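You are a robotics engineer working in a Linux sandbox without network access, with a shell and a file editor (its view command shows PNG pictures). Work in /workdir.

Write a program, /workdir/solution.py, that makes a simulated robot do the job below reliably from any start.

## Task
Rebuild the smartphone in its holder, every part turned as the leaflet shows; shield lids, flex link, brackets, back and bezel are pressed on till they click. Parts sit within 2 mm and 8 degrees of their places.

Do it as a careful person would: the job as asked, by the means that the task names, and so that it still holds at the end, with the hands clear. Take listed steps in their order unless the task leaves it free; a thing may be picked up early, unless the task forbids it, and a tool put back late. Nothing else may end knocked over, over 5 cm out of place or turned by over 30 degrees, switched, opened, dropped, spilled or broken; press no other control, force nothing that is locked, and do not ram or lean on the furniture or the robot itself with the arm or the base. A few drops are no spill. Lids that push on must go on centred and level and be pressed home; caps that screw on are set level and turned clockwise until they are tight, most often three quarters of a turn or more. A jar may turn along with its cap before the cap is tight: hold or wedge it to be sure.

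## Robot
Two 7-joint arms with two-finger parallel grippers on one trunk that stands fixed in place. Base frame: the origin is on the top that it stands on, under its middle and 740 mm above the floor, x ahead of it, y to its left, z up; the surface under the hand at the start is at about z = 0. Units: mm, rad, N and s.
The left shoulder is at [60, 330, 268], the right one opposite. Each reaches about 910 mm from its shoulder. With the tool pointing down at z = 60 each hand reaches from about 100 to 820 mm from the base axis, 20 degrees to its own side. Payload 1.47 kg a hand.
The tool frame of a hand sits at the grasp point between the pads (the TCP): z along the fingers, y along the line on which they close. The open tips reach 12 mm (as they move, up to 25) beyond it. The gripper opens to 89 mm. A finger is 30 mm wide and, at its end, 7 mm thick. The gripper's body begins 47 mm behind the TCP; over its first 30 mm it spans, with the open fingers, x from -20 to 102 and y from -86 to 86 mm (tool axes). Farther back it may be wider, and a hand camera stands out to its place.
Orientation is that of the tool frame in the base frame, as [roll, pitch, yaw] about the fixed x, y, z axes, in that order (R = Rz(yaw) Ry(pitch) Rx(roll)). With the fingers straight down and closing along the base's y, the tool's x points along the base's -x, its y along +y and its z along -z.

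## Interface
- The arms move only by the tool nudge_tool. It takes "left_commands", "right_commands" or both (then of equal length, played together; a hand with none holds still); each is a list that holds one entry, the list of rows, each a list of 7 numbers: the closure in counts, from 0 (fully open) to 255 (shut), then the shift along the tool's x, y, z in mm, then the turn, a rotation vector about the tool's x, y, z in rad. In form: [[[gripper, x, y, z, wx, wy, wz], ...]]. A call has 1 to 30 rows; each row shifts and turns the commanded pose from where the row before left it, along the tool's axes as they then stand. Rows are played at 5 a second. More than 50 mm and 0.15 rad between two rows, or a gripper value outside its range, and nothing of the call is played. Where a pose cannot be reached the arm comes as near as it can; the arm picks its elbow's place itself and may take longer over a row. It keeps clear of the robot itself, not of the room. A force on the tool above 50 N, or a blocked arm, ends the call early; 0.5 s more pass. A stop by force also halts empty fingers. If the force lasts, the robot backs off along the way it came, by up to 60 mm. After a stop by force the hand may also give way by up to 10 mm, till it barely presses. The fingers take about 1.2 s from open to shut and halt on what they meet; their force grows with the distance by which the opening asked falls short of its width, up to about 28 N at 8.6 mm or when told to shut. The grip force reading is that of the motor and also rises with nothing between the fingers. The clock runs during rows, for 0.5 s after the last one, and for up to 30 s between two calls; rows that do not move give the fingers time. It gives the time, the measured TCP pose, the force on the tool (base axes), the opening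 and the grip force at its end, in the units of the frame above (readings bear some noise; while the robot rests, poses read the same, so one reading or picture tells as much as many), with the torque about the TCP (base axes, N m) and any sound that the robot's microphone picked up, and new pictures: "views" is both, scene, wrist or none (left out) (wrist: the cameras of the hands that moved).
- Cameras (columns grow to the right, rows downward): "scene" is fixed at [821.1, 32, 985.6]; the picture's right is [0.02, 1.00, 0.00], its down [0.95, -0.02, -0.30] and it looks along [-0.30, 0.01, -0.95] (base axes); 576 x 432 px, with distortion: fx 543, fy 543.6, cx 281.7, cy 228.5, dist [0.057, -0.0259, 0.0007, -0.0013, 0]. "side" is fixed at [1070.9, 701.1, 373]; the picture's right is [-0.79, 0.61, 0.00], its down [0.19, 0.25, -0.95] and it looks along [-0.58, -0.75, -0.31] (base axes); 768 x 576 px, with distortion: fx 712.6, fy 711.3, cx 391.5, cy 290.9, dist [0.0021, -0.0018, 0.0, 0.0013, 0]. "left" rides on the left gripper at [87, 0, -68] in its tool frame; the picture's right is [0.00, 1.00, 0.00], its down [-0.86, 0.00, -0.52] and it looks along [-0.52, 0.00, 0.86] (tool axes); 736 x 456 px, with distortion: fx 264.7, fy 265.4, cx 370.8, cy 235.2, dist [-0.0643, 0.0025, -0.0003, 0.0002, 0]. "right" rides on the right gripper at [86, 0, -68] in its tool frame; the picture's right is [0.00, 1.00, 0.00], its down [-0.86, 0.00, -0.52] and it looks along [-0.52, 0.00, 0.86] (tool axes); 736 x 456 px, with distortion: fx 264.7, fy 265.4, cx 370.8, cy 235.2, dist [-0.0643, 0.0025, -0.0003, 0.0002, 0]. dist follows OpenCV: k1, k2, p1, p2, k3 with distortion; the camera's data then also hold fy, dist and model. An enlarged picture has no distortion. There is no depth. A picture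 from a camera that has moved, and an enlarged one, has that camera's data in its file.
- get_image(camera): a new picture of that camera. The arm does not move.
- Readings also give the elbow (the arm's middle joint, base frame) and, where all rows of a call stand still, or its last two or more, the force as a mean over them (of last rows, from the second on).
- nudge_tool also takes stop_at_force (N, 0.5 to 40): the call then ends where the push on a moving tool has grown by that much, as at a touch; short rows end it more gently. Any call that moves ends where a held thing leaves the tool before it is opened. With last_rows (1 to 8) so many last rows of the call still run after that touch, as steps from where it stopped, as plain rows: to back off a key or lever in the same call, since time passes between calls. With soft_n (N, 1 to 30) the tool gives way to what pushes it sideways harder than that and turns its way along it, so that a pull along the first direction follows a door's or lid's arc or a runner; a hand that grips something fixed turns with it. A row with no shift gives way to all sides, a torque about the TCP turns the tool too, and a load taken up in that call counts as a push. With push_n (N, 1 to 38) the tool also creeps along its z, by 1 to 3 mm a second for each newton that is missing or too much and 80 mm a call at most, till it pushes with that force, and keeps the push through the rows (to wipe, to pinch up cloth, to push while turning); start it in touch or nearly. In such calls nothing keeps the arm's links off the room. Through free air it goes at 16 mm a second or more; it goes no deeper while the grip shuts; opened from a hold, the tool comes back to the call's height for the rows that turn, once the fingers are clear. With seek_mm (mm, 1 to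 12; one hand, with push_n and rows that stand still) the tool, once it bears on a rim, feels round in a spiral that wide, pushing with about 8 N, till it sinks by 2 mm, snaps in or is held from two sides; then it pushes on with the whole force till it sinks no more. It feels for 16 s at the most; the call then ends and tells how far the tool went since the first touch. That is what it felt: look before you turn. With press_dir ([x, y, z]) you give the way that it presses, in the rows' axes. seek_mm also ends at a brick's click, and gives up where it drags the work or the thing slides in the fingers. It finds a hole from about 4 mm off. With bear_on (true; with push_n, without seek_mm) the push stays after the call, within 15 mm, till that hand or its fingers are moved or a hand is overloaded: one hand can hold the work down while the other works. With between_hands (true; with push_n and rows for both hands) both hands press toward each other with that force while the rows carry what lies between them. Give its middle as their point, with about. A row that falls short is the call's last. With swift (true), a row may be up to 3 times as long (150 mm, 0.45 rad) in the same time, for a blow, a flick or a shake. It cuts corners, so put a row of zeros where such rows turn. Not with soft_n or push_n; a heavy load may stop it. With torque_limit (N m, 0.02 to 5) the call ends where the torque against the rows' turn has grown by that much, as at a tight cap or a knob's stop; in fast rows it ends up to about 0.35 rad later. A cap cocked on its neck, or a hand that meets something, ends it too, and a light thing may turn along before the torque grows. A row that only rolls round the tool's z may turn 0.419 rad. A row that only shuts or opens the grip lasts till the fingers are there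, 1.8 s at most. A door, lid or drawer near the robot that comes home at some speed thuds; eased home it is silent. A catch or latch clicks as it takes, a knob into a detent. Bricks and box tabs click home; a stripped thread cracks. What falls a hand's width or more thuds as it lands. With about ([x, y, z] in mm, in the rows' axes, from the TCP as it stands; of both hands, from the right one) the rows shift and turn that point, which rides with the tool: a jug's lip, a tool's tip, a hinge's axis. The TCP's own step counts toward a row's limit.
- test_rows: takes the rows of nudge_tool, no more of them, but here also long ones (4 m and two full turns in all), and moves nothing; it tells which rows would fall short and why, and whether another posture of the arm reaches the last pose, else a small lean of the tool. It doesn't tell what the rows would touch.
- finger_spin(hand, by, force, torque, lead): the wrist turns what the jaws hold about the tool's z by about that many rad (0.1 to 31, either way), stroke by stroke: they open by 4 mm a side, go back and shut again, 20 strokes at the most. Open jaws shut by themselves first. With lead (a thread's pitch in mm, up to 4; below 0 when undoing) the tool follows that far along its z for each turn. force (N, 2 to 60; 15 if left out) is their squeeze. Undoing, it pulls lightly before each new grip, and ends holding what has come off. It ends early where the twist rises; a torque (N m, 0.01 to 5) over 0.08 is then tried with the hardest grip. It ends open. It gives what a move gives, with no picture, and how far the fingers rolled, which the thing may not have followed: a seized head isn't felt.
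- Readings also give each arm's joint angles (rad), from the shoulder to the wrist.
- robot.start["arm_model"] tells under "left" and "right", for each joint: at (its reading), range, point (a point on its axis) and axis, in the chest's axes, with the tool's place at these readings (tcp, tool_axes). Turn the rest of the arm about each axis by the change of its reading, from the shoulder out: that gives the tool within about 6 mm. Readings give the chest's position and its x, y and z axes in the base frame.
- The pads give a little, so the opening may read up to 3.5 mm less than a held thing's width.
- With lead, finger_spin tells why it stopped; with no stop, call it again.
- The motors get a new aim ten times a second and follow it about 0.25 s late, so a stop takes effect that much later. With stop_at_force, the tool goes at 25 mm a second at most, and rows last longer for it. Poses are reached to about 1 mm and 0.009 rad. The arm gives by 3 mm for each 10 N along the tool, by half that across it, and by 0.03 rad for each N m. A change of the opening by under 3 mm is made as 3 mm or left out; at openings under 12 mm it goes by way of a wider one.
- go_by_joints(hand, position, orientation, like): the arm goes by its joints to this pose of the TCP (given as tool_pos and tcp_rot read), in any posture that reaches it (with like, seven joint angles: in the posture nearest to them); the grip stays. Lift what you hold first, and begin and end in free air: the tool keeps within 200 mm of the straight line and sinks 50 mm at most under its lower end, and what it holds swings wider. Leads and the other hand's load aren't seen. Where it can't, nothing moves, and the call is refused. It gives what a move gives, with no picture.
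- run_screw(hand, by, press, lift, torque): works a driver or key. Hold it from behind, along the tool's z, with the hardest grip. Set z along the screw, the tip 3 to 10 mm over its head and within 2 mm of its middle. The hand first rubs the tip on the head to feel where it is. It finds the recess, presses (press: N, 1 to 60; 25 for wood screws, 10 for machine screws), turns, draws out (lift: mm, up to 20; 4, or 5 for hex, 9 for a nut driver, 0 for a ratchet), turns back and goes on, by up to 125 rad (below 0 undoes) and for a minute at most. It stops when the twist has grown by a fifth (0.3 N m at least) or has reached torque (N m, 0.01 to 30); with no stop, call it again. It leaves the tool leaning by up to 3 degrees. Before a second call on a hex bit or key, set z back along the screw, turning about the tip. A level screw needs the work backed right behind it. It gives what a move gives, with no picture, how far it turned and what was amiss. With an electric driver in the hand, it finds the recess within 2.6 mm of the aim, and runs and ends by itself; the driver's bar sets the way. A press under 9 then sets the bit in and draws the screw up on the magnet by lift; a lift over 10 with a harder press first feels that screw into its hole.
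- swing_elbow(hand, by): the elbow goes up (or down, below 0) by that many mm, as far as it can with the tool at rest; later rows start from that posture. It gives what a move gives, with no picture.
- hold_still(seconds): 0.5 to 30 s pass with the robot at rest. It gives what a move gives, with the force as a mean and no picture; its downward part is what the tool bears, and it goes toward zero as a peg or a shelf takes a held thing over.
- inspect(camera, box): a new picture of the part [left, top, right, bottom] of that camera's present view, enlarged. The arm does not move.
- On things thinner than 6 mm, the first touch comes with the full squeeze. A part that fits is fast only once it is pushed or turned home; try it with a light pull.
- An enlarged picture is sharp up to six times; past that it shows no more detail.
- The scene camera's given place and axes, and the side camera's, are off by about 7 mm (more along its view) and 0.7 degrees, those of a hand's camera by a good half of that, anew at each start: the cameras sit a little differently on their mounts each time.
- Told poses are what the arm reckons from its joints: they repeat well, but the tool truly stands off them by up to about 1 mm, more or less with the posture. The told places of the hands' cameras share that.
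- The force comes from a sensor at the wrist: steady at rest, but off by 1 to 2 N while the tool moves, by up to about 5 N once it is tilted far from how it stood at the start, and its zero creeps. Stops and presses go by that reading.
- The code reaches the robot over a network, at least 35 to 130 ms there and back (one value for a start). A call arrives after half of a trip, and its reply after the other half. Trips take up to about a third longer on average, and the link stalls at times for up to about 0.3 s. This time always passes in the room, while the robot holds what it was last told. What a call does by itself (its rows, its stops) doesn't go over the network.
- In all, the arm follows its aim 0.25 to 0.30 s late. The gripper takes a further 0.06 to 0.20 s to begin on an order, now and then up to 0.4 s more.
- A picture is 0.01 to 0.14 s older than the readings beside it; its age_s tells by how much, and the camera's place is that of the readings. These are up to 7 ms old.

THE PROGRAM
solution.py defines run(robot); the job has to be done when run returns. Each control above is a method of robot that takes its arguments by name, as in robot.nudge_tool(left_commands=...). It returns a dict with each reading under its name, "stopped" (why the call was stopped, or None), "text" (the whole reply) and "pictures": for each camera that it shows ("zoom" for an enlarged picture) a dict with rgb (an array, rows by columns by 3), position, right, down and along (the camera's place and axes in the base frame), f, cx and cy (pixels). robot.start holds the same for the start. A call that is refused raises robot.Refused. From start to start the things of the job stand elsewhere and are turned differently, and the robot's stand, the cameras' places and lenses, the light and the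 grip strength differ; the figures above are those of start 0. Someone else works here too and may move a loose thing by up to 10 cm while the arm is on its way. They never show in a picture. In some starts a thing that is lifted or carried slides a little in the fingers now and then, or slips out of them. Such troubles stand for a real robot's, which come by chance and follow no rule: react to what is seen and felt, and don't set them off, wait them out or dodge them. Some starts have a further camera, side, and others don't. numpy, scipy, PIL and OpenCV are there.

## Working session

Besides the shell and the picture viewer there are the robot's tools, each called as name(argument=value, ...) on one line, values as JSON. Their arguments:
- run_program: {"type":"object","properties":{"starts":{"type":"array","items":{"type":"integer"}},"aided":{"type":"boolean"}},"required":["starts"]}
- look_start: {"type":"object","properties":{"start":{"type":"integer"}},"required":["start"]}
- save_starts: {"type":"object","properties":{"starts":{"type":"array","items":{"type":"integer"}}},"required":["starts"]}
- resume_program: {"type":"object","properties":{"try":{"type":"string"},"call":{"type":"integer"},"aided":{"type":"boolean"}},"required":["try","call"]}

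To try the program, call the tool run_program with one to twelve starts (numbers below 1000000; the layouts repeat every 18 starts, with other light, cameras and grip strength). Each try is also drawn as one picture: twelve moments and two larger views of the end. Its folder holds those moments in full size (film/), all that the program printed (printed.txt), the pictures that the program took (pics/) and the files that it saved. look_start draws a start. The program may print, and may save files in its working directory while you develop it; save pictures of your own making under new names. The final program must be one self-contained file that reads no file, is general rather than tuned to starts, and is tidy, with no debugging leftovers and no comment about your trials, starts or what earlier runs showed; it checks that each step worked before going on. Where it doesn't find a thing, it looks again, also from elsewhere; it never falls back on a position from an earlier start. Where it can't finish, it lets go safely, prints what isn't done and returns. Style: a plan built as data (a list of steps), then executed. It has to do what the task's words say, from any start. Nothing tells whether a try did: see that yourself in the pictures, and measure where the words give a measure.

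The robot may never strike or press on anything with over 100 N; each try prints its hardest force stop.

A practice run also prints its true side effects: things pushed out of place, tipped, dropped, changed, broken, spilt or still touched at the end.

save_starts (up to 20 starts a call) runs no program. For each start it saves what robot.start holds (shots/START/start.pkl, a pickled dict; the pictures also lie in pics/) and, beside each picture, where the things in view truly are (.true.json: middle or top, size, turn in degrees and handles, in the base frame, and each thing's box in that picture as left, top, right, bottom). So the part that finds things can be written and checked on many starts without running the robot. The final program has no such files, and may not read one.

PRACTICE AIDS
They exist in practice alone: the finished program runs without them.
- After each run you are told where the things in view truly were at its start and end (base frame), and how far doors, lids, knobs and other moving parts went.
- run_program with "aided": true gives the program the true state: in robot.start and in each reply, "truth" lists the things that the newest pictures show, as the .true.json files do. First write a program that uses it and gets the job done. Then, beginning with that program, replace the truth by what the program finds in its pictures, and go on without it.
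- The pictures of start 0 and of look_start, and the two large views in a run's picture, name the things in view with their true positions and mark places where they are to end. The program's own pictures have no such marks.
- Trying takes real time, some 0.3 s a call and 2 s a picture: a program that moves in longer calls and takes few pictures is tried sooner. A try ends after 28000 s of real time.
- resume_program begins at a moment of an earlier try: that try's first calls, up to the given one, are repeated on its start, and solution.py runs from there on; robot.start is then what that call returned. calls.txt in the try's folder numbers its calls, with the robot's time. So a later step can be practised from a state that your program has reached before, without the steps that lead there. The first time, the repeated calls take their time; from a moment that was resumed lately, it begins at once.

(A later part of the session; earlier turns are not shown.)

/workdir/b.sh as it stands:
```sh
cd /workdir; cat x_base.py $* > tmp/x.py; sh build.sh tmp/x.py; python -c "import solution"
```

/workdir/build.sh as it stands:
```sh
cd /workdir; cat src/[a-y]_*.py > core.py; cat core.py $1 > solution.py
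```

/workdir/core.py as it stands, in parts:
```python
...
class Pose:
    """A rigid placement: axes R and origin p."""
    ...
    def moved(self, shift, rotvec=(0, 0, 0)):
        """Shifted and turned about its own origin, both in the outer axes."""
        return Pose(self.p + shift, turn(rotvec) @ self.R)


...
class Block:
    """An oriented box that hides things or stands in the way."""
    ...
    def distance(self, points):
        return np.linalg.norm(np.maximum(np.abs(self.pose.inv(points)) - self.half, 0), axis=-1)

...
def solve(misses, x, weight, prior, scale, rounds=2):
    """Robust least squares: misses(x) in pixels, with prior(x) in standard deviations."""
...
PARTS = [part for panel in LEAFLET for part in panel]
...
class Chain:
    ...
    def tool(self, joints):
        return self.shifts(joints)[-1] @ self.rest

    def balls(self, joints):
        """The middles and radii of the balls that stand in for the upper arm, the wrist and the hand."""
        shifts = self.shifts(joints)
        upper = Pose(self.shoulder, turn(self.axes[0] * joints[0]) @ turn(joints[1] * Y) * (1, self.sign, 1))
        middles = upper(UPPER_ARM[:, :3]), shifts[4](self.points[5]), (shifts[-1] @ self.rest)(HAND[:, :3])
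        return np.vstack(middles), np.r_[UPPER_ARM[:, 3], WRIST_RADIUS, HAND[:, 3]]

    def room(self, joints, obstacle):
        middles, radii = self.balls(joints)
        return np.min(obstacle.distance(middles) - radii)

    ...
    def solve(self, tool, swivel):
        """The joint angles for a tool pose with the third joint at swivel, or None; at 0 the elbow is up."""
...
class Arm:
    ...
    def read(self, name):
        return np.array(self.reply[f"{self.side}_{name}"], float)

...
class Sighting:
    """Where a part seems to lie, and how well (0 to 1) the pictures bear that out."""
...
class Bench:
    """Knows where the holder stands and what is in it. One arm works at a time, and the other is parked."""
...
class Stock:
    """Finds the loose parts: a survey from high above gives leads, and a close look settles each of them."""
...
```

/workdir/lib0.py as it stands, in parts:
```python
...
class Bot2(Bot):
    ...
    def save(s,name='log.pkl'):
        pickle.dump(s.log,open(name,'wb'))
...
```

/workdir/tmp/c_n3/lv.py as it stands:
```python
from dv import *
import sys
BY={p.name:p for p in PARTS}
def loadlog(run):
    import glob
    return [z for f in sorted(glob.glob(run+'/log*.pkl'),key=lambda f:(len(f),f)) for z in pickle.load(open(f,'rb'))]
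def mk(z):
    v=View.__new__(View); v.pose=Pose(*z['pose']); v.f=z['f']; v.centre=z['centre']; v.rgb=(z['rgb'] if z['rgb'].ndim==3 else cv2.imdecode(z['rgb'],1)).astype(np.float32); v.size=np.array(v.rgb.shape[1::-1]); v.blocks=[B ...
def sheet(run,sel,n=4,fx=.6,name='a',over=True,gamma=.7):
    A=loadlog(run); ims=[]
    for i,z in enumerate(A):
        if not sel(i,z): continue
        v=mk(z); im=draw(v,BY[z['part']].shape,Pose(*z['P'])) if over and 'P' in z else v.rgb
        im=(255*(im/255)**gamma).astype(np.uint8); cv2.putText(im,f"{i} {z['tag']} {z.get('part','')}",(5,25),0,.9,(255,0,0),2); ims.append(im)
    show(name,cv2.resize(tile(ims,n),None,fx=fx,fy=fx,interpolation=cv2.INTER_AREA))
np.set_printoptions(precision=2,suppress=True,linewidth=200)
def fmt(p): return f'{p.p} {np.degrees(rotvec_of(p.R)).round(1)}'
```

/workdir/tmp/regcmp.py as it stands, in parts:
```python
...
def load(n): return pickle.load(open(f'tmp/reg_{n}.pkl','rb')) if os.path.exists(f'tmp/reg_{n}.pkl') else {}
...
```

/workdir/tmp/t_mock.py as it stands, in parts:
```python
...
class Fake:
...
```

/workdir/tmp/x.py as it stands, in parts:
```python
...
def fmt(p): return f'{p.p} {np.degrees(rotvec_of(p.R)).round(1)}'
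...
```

```bash
cd /workdir && cat tmp/t_mock.py; cat tmp/t_ch.py; cat x_resume.py mkres.py; sh ep.sh '041_*' | cut -c1-170
```

```text
import pickle,time,numpy as np, solution as S
from solution import *
S.say=lambda *a,**k: print(*a,**k)
st=pickle.load(open('shots/1/start.pkl','rb'))
class Refused(Exception): pass
class Fake:
    Refused=Refused
    def __init__(s): s.start=st; s.r=dict(st); s.r.update(stopped=None,text=''); s.ch={h:Chain(st,h) for h in('left','right')}; s.hold=None
    def pose(s,h): return Pose(s.r[h+'_tool_pos'],Rotation.from_euler('xyz',s.r[h+'_tcp_rot']).as_matrix())
    def setp(s,h,p): s.r=dict(s.r); s.r[h+'_tool_pos']=p.p; s.r[h+'_tcp_rot']=Rotation.from_matrix(p.R).as_euler('xyz')
    def nudge_tool(s,**k):
        h='left' if 'left_commands' in k else 'right'; p=s.pose(h)
        for r in k[h+'_commands'][0]:
            assert np.linalg.norm(r[1:4])<=50 and np.linalg.norm(r[4:])<=.15 and 0<=r[0]<=255,r
            p=p@Pose(r[1:4],turn(r[4:]))
        s.setp(h,p); w=88.8*(1-r[0]/255)
        s.r[h+'_width']=max(w,s.hold or 0); s.r[h+'_grip_force']=16*(s.hold is not None and w<s.hold)
        return s.r
    def go_by_joints(s,hand,position,orientation,like):
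        s.setp(hand,Pose(position,Rotation.from_euler('xyz',orientation).as_matrix())); s.r[hand+'_joint angles']=like; return s.r
    def inspect(s,camera,box): return dict(pictures=dict(zoom=dict(rgb=np.full((456,736,3),150,np.uint8),f=265*736/(box[2]-box[0]),cx=368,cy=228)))
SN=pickle.load(open('runs/037_start37/snaps.pkl','rb'))
by={p.name:p for p in PARTS}
def setup(k):
    N=SN[k]; r=Fake(); b=Bench(r); s=Stock(b)
    for a,(cam,zoom,tip,fr) in zip(b.arms,N['arms']):
        a.camera,a.zoom,a.tip_error=Pose(*cam),zoom,tip; b.frames[a]=Pose(*fr); a.leaflet=Block(Pose(*N['leaf'][0]),np.array(N['leaf'][1]))
    b.seated=[by[n] for n in N['seated']]
    s.leads=[Sighting(by[n],Pose(*p),sc) for n,p,sc in N['leads']]; s.bare=[(np.array(p),x) for p,x in N['bare']]
    return r,b,s
for part,R,place in [(FLEX,turn(np.pi*X),(480,200)),(MAIN_CAMERA,turn(np.pi*X),(480,200)),(EARPIECE,turn(np.pi/2*X),(520,-200)),(BEZEL,turn(np.pi*X),(480,200)),(BACK,turn(np.pi*X),(480,250)),(BATTERY,turn(np.pi*X),(480,250)),(MAIN_BOARD,turn(np.pi*X),(480,250)),(SILVER_BRACKET,turn(np.pi/2*X),(480,250)),(SILVER_BRACKET,turn(np.pi*X),(480,250)),(BACK,np.eye(3),None),(SMALL_LID,np.eye(3),None)]:
    r,b,s=setup(3); f=Fitter(b,s,part); t=time.process_time()
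    if place: pose=Pose((*place,0),R); pose=pose.moved((b.mat-part.shape.bounds(pose).corners()[:,2].min())*Z)
    else: pose=b.frame@Pose((55+part.shape.size[0]/2+1,0,-26))
    si=Sighting(part,pose,.9); b.arm.face(pose.p,[np.pi],200,0); v=b.arm.look([pose.p],80)
    print('=====',part.name,round(np.degrees(pose.tilt)))
    c=f.choose(si,v); print('  cpu',round(time.process_time()-t,1))
    if isinstance(c,Grasp):
        b.arm.travel(pose@c.tool); f.held=c.tool.inv; r.hold=c.width; b.arm.grip(c.width-2)
        try: f.set_aside(c.tips)
        except Setback as e: print('SETBACK',e)
    else: f.shove(si,c)
    print('  cpu',round(time.process_time()-t,1))
import pickle,time,numpy as np, sys, solution as S
exec(open('tmp/t_mock.py').read().split("SN=pickle")[0].split('\n',1)[1])
from lv import loadlog, BY
def mkv(z):
    v=View.__new__(View); v.pose=Pose(*z['pose']); v.f=z['f']; v.centre=z['centre']; v.rgb=cv2.imdecode(z['rgb'],1).astype(np.float32); v.size=np.array(v.rgb.shape[1::-1]); v.blocks=[Block(Pose(p,R),h) for p,R,h in z.get('blocks',[])]; v.tool=Pose(*z['tool']); return v
by={p.name:p for p in PARTS}
run=sys.argv[1]; SN=pickle.load(open(f'runs/{run}/snaps.pkl','rb')); A=loadlog('runs/'+run)
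def setup(N):
    r=Fake(); b=Bench(r); s=Stock(b)
    for a,(cam,zoom,tip,fr) in zip(b.arms,N['arms']):
        a.camera,a.zoom,a.tip_error=Pose(*cam),zoom,tip; b.frames[a]=Pose(*fr); a.leaflet=Block(Pose(*N['leaf'][0]),np.array(N['leaf'][1]))
    b.seated=[by[n] for n in N['seated']]
    s.leads=[Sighting(by[n],Pose(*p),sc) for n,p,sc in N['leads']]; s.bare=[(np.array(p),x) for p,x in N['bare']]
    return r,b,s
for i in map(int,sys.argv[2:]):
    z=A[i]; part=by[z['part']]; r,b,s=setup([N for N in SN if N['part']==part.name][-1]); f=Fitter(b,s,part); t=time.process_time()
    si=Sighting(part,Pose(*z['P']),.8); print('---',i,z['tag'],si.middle,round(np.degrees(si.pose.tilt)))
    try:
        c=f.choose(si,mkv(z))
        if isinstance(c,Grasp): print('    G',fmt(si.pose@c.tool),'cpu',round(time.process_time()-t,1))
    except Setback as e: print(e)

MODEL={'left': {'at': [0.64438, -0.42377, -0.2995, 2.29511, -0.12776, 1.25559, -2.73144], 'range': [[-3.05433, 3.05433], [-2.02458, 2.05949], [-3.05433, 3.05433], [-0.05236, 3.15905], [-3.05433, 3.05433], [-1.65806, 3.10669], [-3.05433, 3.05433]], 'point': [[60.0, 330.0, 0.0], [60.0, 330.0, 0.0], [-36.3, 402.4, 267.1], [9.5, 387.3, 287.7], [334.0, 257.1, 254.8], [334.0, 257.1, 254.8], [403.7, 226.8, 157.8]], 'axis': [[0.0, 0.0, -1.0], [0.6007, 0.7994, 0.0], [0.3288, -0.247, -0.9115], [0.3591, 0.9254, -0.1213], [-0.8721, 0.379, 0.3097], [0.3985, 0.9172, -0.0001], [-0.0003, 0.0003, 1.0]], 'slides': [False, False, False, False, False, False, False], 'tcp': [403.8, 226.7, 8.0], 'tool_axes': [[-1.0, -0.0003, -0.0003], [-0.0003, 1.0, -0.0003], [0.0003, -0.0003, -1.0]]}, 'right': {'at': [1.43658, -0.44, -0.89797, 2.20034, -0.35954, 1.24704, -2.43526], 'range': [[-3.05433, 3.05433], [-2.02458, 2.05949], [-3.05433, 3.05433], [-0.05236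, 3.15905], [-3.05433, 3.05433], [-1.65806, 3.10669], [-3.05433, 3.05433]], 'point': [[60.0, -330.0, 0.0], [60.0, -330.0, 0.0], [43.3, -453.7, 265.1], [87.9, -429.8, 279.1], [370.1, -224.7, 238.9], [370.1, -224.7, 238.9], [428.0, -175.4, 141.9]], 'axis': [[0.0, 0.0, 1.0], [-0.991, 0.1339, 0.0], [-0.057, -0.4221, 0.9048], [-0.5228, 0.7847, 0.3331], [0.7211, 0.6155, -0.3181], [-0.6494, 0.7605, -0.0006], [0.0003, -0.0005, -1.0]], 'slides': [False, False, False, False, False, False, False], 'tcp': [428.0, -175.5, -7.9], 'tool_axes': [[-1.0, -0.0005, -0.0003], [-0.0005, 1.0, -0.0005], [0.0003, -0.0005, -1.0]]}}

class Proxy:
    def __init__(s,r):
        s.r=r; s.start=dict(r.start); s.start.setdefault('arm_model',MODEL)
        s.start['pictures']={h:r.get_image(camera=h)['pictures'][h] for h in('left','right')}
    def __getattr__(s,n): return getattr(s.r,n)
_plan=make_plan
def make_plan(bench,stock):
    by={p.name:p for p in PARTS}
    for a,(cam,zoom,tip,fr) in zip(bench.arms,S['arms']):
        a.camera,a.zoom,a.tip_error=Pose(*cam),zoom,tip; bench.frames[a]=Pose(*fr); a.leaflet=Block(Pose(*S['leaf'][0]),np.array(S['leaf'][1]))
        if a.side==S['arm']: bench.arm=a
    bench.seated=[by[n] for n in S['seated']]
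    stock.leads=[Sighting(by[n],Pose(*p),sc) for n,p,sc in S['leads']]; stock.stands={by[n]:Pose(*p) for n,p in S['stands'].items()}; stock.bare=[(np.array(p),r) for p,r in S['bare']]
    plan=_plan(bench,stock); names=[s[0] for s in plan]
    return [s for s in plan[names.index('fit the '+S['part']):names.index('fit the '+TO)+1] if s[0][8:] not in S['seated']]
_run=run
def run(robot): _run(Proxy(robot))
# mkres.py RUN TIME TO [extra files]: builds solution.py to resume at the attempt that began at TIME; prints the call number
import sys,pickle,os
run,t,to=sys.argv[1],float(sys.argv[2]),sys.argv[3]
S=min(pickle.load(open(f'runs/{run}/snaps.pkl','rb')),key=lambda s:abs(s['t']-t))
n=max(int(l.split()[0]) for l in open(f'runs/{run}/calls.txt') if l[0].isdigit() and float(l.split()[1])<=S['t']+.06 and 'inspect' not in l)
open('tmp/x_state.py','w').write(f'\nS={S!r}\nTO={to!r}\n')
os.system('sh b.sh tmp/x_state.py x_resume.py '+' '.join(sys.argv[4:])); print(S['part'],S['t'],'call',n)
041_start54 19 parts
    front camera @62 GONE |
    ringer @231 rough |
    vibration unit @295 rough |
041_start55 19 parts
    earpiece @31 rough |
    vibration unit @265 sag
    antenna @287 rough |
    small shield lid @460 sag
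041_start56 19 parts
    antenna @297 rough |
    back @670 sag
041_start57 20 parts
    antenna @304 rough GONE | rough MET | rough |
    fingerprint sensor @351  the right arm was stopped: stopped (rig | tip |  the right arm was stopped: stopped (rig |
    silver bracket @643 LOST |
041_start58 19 parts
    earpiece @32  the right arm was stopped: stopped (rig | tip LOST | tip swept |
    antenna @326 rough |
    battery @472  the right arm was stopped: stopped (rig | rough |
    flex link @631 LOST |
    back @780 sag
041_start59 19 parts
    wide camera @87 tip swept |
    antenna @286 rough |
041_start60 19 parts
041_start61 3 parts
    wide camera @113  the left arm was stopped: stopped (left | tip LOST | tip MET | tip MET | tip LOST | rough MET | shove MET | rough MET | HOPELESS | HOPELESS | HOPELE
041_start62 9 parts
    front camera @123 sag
    headphone jack @228 rough MET | rough |
    vibration unit @315 tip LOST |  the left arm was stopped: stopped (left | tip swept |
    antenna @392  the left arm was stopped: stopped (left | HOPELESS | HOPELESS | HOPELESS | HOPELESS | HOPELESS | HOPELESS | HOPELESS | HOPELESS | HOPELESS | HOPELESS | 
041_start63 19 parts
    earpiece @32 tip LOST | tip LOST | tip LOST | tip LOST | tip |
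    headphone jack @242 GONE |
    bezel @746 sag
041_start64 19 parts
041_start65 19 parts
    earpiece @31 GONE |
    main camera @173 rough MET | rough |
    ringer @291 rough |
    antenna @364 rough |
    large shield lid @581 LOST | tip |
```

View /workdir/runs/047_start10/film.png

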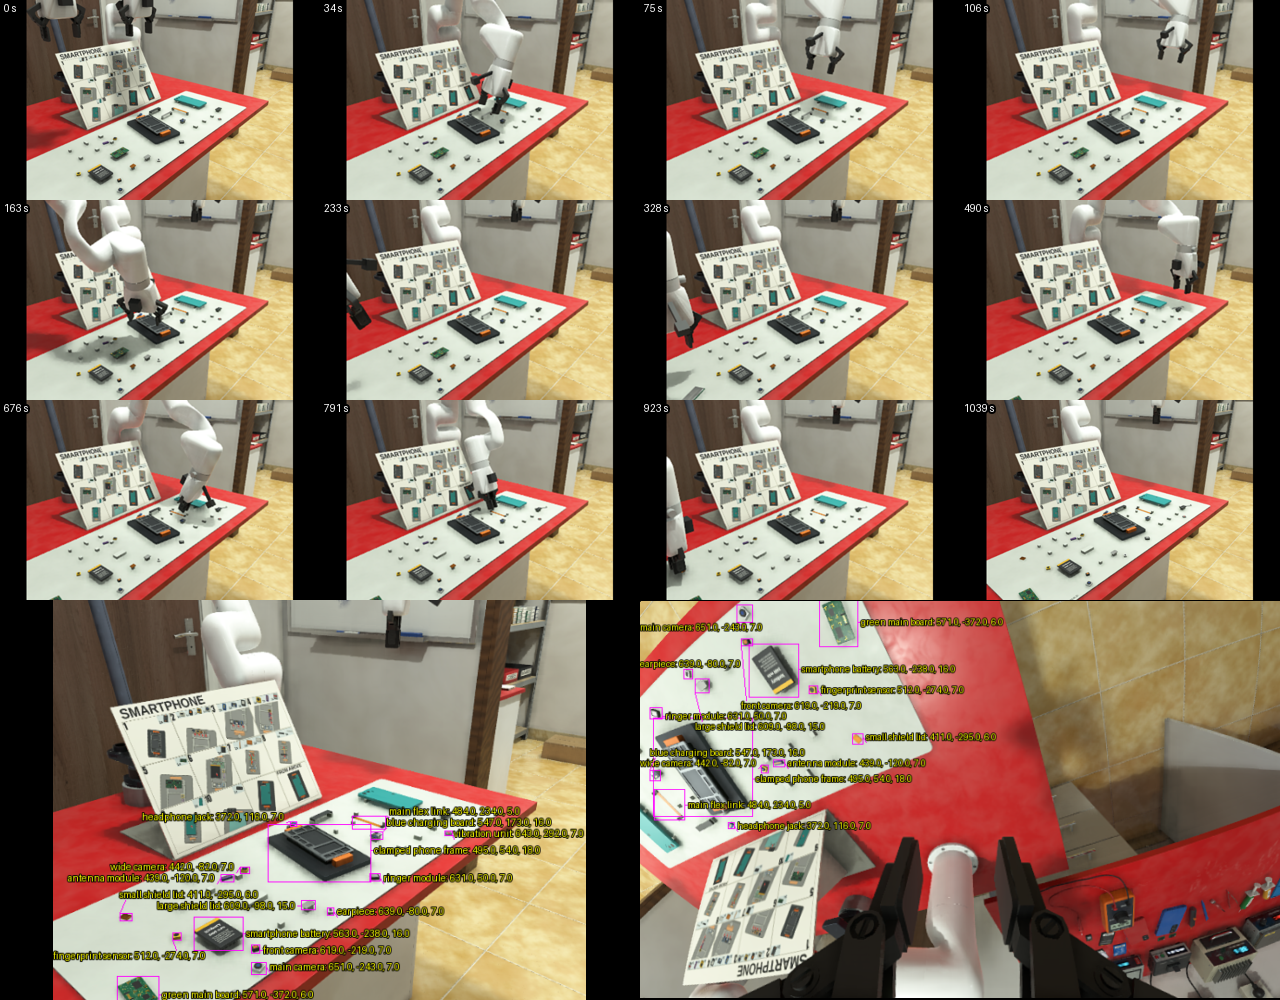

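```bash
cd /workdir && sh b.sh x_none.py && cat > tmp/t_lean.py <<'E'
import pickle,time,numpy as np, sys, solution as S
exec(open('tmp/t_mock.py').read().split("SN=pickle")[0].split('\n',1)[1])
by={p.name:p for p in PARTS}
def setup(N):
    r=Fake(); b=Bench(r); s=Stock(b)
    for a,(cam,zoom,tip,fr) in zip(b.arms,N['arms']):
        a.camera,a.zoom,a.tip_error=Pose(*cam),zoom,tip; b.frames[a]=Pose(*fr); a.leaflet=Block(Pose(*N['leaf'][0]),np.array(N['leaf'][1]))
    b.seated=[by[n] for n in N['seated']]
    s.leads=[Sighting(by[n],Pose(*p),sc) for n,p,sc in N['leads']]; s.bare=[(np.array(p),x) for p,x in N['bare']]
    return r,b,s
if __name__=='__main__':
  for run,q,sw in (('047_start16',[1.31,0.86,0.02,1.72,-1.67,1.35,2.57],(-97.9,-4.4,0)),('047_start4',[-0.42,1.03,0.3,1.51,0.98,1.51,-2.48],(17,96.5,0))):
    r,b,s=setup(pickle.load(open(f'runs/{run}/snaps.pkl','rb'))[0]); a=b.arms[0]; q=np.array(q)
    print(run,'leaflet',fmt(a.leaflet.pose),'room',a.chain.room(q,a.leaflet))
    m,rad=a.chain.balls(q); print((a.leaflet.distance(m)-rad).round())
    t=a.chain.tool(q)
    for k in (0,.5,1):
        for sv in (-.6,-.3,0,.3,.6):
            j=a.chain.solve(t.moved(k*np.array(sw)),sv)
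            print(k,sv,None if j is None else (j,round(a.chain.room(j,a.leaflet))))
E
PYTHONPATH=$PYTHONPATH:. python tmp/t_lean.py; grep -n "leant" runs/047_start16/calls.txt | head -3; head -5 runs/047_start16/calls.txt;  awk '$2>283 && $2<290' runs/047_start16/calls.txt | cut -c1-250
```

```text
047_start16 leaflet [239.55 277.04 130.07] [45.9 46.9 81.5] room 54.027799161773274
[ 98.  74.  72.  71.  73.  76.  81.  88.  54.  63.  73.  84.  96. 109. 123. 137. 151. 163. 219. 248. 277. 228. 256. 284. 204. 244. 216. 213.]
0 -0.6 (array([ 1.8 ,  0.98, -0.6 ,  1.73, -1.31,  0.98,  2.54]), 74)
0 -0.3 (array([ 1.56,  0.89, -0.3 ,  1.72, -1.5 ,  1.17,  2.57]), 67)
0 0 (array([ 1.33,  0.86,  0.  ,  1.72, -1.66,  1.34,  2.57]), 55)
0 0.3 (array([ 1.09,  0.89,  0.3 ,  1.73, -1.82,  1.51,  2.55]), 41)
0 0.6 (array([ 0.85,  0.97,  0.6 ,  1.74, -2.  ,  1.69,  2.49]), 24)
0.5 -0.6 (array([ 1.9 ,  0.96, -0.6 ,  1.77, -1.23,  1.03,  2.53]), 73)
0.5 -0.3 (array([ 1.66,  0.87, -0.3 ,  1.76, -1.42,  1.22,  2.57]), 74)
0.5 0 (array([ 1.42,  0.84,  0.  ,  1.75, -1.58,  1.39,  2.58]), 61)
0.5 0.3 (array([ 1.18,  0.87,  0.3 ,  1.76, -1.74,  1.56,  2.57]), 47)
0.5 0.6 (array([ 0.94,  0.96,  0.6 ,  1.77, -1.91,  1.75,  2.53]), 29)
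1 -0.6 (array([ 2.01,  0.95, -0.6 ,  1.79, -1.14,  1.09,  2.51]), 71)
1 -0.3 (array([ 1.77,  0.86, -0.3 ,  1.77, -1.34,  1.27,  2.57]), 75)
1 0 (array([ 1.52,  0.84,  0.  ,  1.76, -1.5 ,  1.44,  2.59]), 67)
1 0.3 (array([ 1.28,  0.86,  0.3 ,  1.76, -1.65,  1.61,  2.59]), 52)
1 0.6 (array([ 1.04,  0.95,  0.6 ,  1.77, -1.83,  1.8 ,  2.56]), 34)
047_start4 leaflet [216.86  22.96 131.1 ] [48.5 41.7 74.3] room 14.904186464836698
[ 15.  31.  22.  19.  23.  33.  47.  63.  85.  95. 108. 124. 142. 161. 181. 202. 224. 306. 291. 262. 234. 312. 286. 260. 281. 246. 284. 321.]
0 -0.6 (array([ 0.21,  1.12, -0.6 ,  1.48,  1.58,  2.02, -2.6 ]), -5)
0 -0.3 (array([ 0.01,  1.03, -0.3 ,  1.48,  1.37,  1.83, -2.59]), 7)
0 0 (array([-0.2 ,  1.01,  0.  ,  1.49,  1.18,  1.67, -2.55]), 14)
0 0.3 (array([-0.42,  1.03,  0.3 ,  1.51,  0.98,  1.51, -2.48]), 15)
0 0.6 (array([-0.64,  1.12,  0.6 ,  1.53,  0.75,  1.36, -2.37]), 4)
0.5 -0.6 (array([ 0.1 ,  1.18, -0.6 ,  1.36,  1.54,  2.07, -2.59]), -8)
0.5 -0.3 (array([-0.08,  1.09, -0.3 ,  1.37,  1.32,  1.9 , -2.57]), 6)
0.5 0 (array([-0.28,  1.06,  0.  ,  1.38,  1.12,  1.74, -2.52]), 15)
0.5 0.3 (array([-0.49,  1.09,  0.3 ,  1.4 ,  0.91,  1.59, -2.44]), 11)
0.5 0.6 (array([-0.69,  1.17,  0.6 ,  1.42,  0.67,  1.45, -2.33]), 2)
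1 -0.6 (array([-0.02,  1.25, -0.6 ,  1.2 ,  1.52,  2.13, -2.55]), -7)
1 -0.3 (array([-0.18,  1.17, -0.3 ,  1.21,  1.29,  1.96, -2.53]), 6)
1 0 (array([-0.36,  1.14,  0.  ,  1.23,  1.07,  1.82, -2.48]), 15)
1 0.3 (array([-0.55,  1.16,  0.3 ,  1.25,  0.85,  1.68, -2.4 ]), 8)
1 0.6 (array([-0.73,  1.24,  0.6 ,  1.27,  0.6 ,  1.56, -2.29]), 1)
1 4.8 s go_by_joints
2 6.0 s nudge_tool
3 6.1 s inspect
4 12.0 s go_by_joints
5 13.2 s nudge_tool
146 283.9 s nudge_tool
147 286.4 s nudge_tool
148 287.5 s nudge_tool
149 288.7 s nudge_tool
150 289.7 s nudge_tool
```

View /workdir/runs/047_start16/film.png

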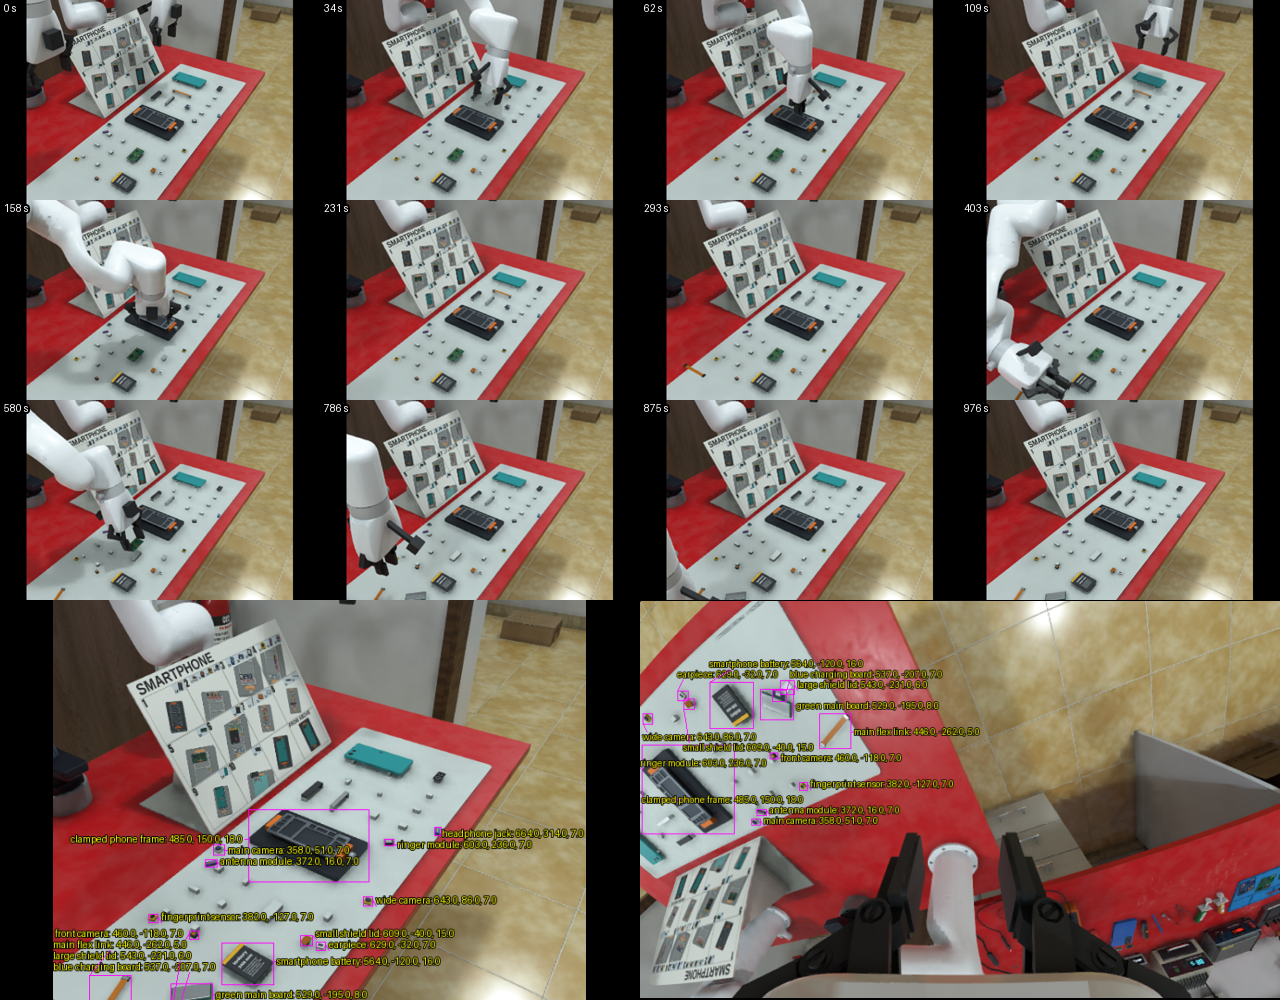

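```bash
cd /workdir && ls runs/047_start16/film runs/047_start16/pics | head -40; grep -c . runs/047_start16/calls.txt; tail -5 runs/047_start16/calls.txt; grep -l "leant" runs/04[01]_*/log.txt runs/046_*/log.txt; grep -h -B3 -m1 "leant" runs/04[016]_*/log.txt | cut -c1-230
```

```text
runs/047_start16/film:
00_0s.png
01_34s.png
02_62s.png
03_109s.png
04_158s.png
05_231s.png
06_293s.png
07_403s.png
08_580s.png
09_786s.png
10_875s.png
11_976s.png

runs/047_start16/pics:
000_left.json
000_left.png
000_right.json
000_right.png
000_scene.json
000_scene.png
000_side.json
000_side.png
004_zoom.json
004_zoom.png
011_zoom.json
011_zoom.png
015_zoom.json
015_zoom.png
019_zoom.json
019_zoom.png
022_zoom.json
022_zoom.png
026_zoom.json
026_zoom.png
029_zoom.json
029_zoom.png
033_zoom.json
033_zoom.png
036_zoom.json
495
491 971.0 s go_by_joints
492 972.2 s nudge_tool
493 972.3 s inspect
494 974.5 s go_by_joints
495 975.7 s nudge_tool
runs/040_start15/log.txt
  shut 32.8 17.9 [ 0.3 -0.3  1. ]
 aside 8.51 [560.28 484.33  29.74] [101.1 -67.8  73. ] [-37.19  90.67   0.  ]
   jump cost 6.3 [([ 0.01,  0.52, -0.59,  1.79,  0.9 ,  1.66, -1.47]), ([-0.06,  1.04, -0.9 ,  1.71,  1.62,  2.03, -2.64])] [560.28 484.33  75.07]
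      TEXT 1855.1 the left upper arm leant on something, up to 19 N
```

```bash
cd /workdir && python - <<'E'
from PIL import Image
import glob
fs=['runs/047_start16/pics/000_side.png','runs/047_start16/pics/000_scene.png']+sorted(glob.glob('runs/047_start4/film/*'))[-3:]+sorted(glob.glob('runs/047_start4/film/*'))[:1]
print(fs)
ims=[Image.open(f).convert('RGB').resize((640,480)) for f in fs]
W=Image.new('RGB',(1920,960))
for i,m in enumerate(ims): W.paste(m,(i%3*640,i//3*480))
W.resize((1600,800)).save('tmp/a.png')
E
```

```text
['runs/047_start16/pics/000_side.png', 'runs/047_start16/pics/000_scene.png', 'runs/047_start4/film/09_766s.png', 'runs/047_start4/film/10_918s.png', 'runs/047_start4/film/11_1065s.png', 'runs/047_start4/film/00_0s.png']
```

View /workdir/tmp/a.png

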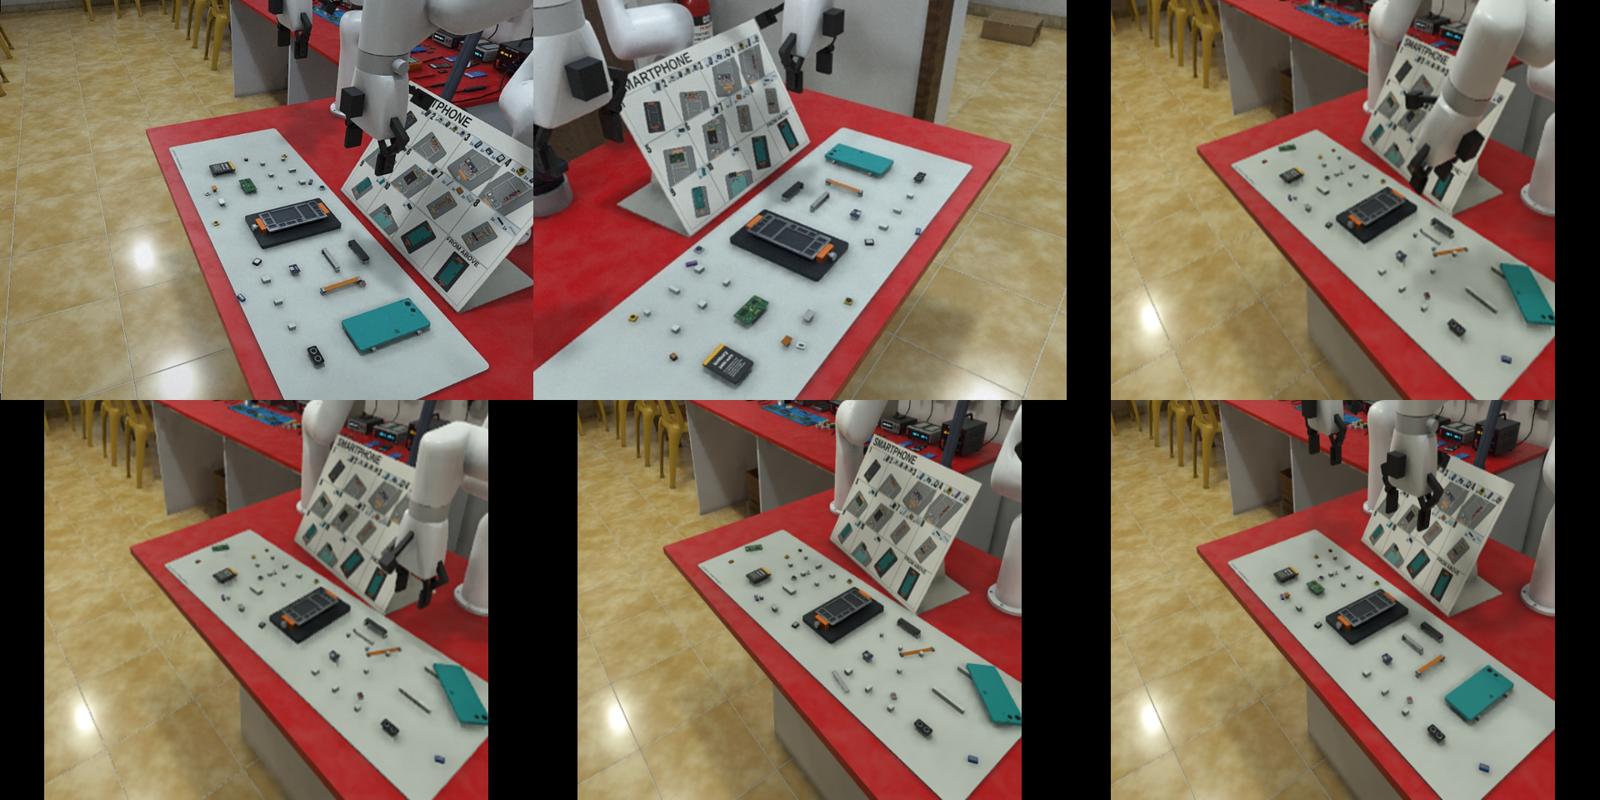

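```bash
cd /workdir && cat > solution.py <<'E'
def run(robot):
    s=robot.start
    print({k:v for k,v in s.items() if k.startswith('left')})
    for c in ('scene','side','right'):
        try: robot.get_image(camera=c)
        except Exception as e: print(c,e)
E
```

```text
(no output)
```

resume_program(try="047_start16", call=147)

```text
start 16: the program ran to its end; ended at 287 s after 3 calls; force stops 0; side effects: handset leaflet is still touched; picture: runs/048_start16/film.png
truly, at the start (base frame, mm): clamped phone frame middle [485.0, 150.0, 18.0], turned 90.0 degrees; main camera middle [359.0, 50.0, 7.0], turned 89.0 degrees; wide camera middle [644.0, 86.0, 7.0], turned 101.0 degrees; front camera middle [488.0, -149.0, 7.0], turned 76.0 degrees; earpiece middle [630.0, -32.0, 7.0], turned -165.0 degrees; ringer module middle [603.0, 236.0, 7.0], turned 125.0 degrees; headphone jack middle [664.0, 314.0, 7.0], turned 16.0 degrees; vibration unit middle [439.0, 369.0, 9.0], turned 108.0 degrees; antenna module middle [373.0, 15.0, 7.0], turned 142.0 degrees; fingerprint sensor middle [383.0, -128.0, 7.0], turned 106.0 degrees; green main board middle [530.0, -20.0, 15.0], turned 90.0 degrees; blue charging board middle [546.0, 290.0, 16.0], turned 90.0 degrees; smartphone battery middle [565.0, -120.0, 16.0], turned 90.0 degrees; large shield lid middle [610.0, 20.0, 15.0], turned 90.0 degrees; small shield lid middle [610.0, -40.0, 15.0], turned 90.0 degrees; main flex link middle [480.0, 360.0, 14.0], turned 90.0 degrees
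truly, at the end (base frame, mm): clamped phone frame middle [485.0, 150.0, 18.0], turned 90.0 degrees; main camera middle [359.0, 50.0, 7.0], turned 89.0 degrees; wide camera middle [644.0, 86.0, 7.0], turned 101.0 degrees; front camera middle [488.0, -149.0, 7.0], turned 76.0 degrees; earpiece middle [630.0, -32.0, 7.0], turned -165.0 degrees; ringer module middle [603.0, 236.0, 7.0], turned 125.0 degrees; headphone jack middle [664.0, 314.0, 7.0], turned 16.0 degrees; vibration unit middle [439.0, 369.0, 9.0], turned 108.0 degrees; antenna module middle [373.0, 15.0, 7.0], turned 142.0 degrees; fingerprint sensor middle [383.0, -128.0, 7.0], turned 106.0 degrees; green main board middle [530.0, -20.0, 15.0], turned 90.0 degrees; blue charging board middle [546.0, 290.0, 16.0], turned 90.0 degrees; smartphone battery middle [565.0, -120.0, 16.0], turned 90.0 degrees; large shield lid middle [610.0, 20.0, 15.0], turned 90.0 degrees; small shield lid middle [610.0, -40.0, 15.0], turned 90.0 degrees; main flex link middle [362.0, -194.0, 5.0], turned 92.0 degrees
{'left_tool_pos': [362.1, -193.7, 81.5], 'left_tcp_rot': [3.128, -1.419, 0.054], 'left_force': [1.7, 0.9, 0.5], 'left_wrist_torque': [-0.02, 0.13, -0.1], 'left_width': 21.2, 'left_grip_force': 0.1, 'left_joint angles': [0.644, 1.211, 1.026, 1.817, -2.267, 2.063, 2.377], 'left_elbow': [259.9, 123.8, 346.0], "left joints allow a turn about the tool's z of": [0.349, -1.047]}
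```

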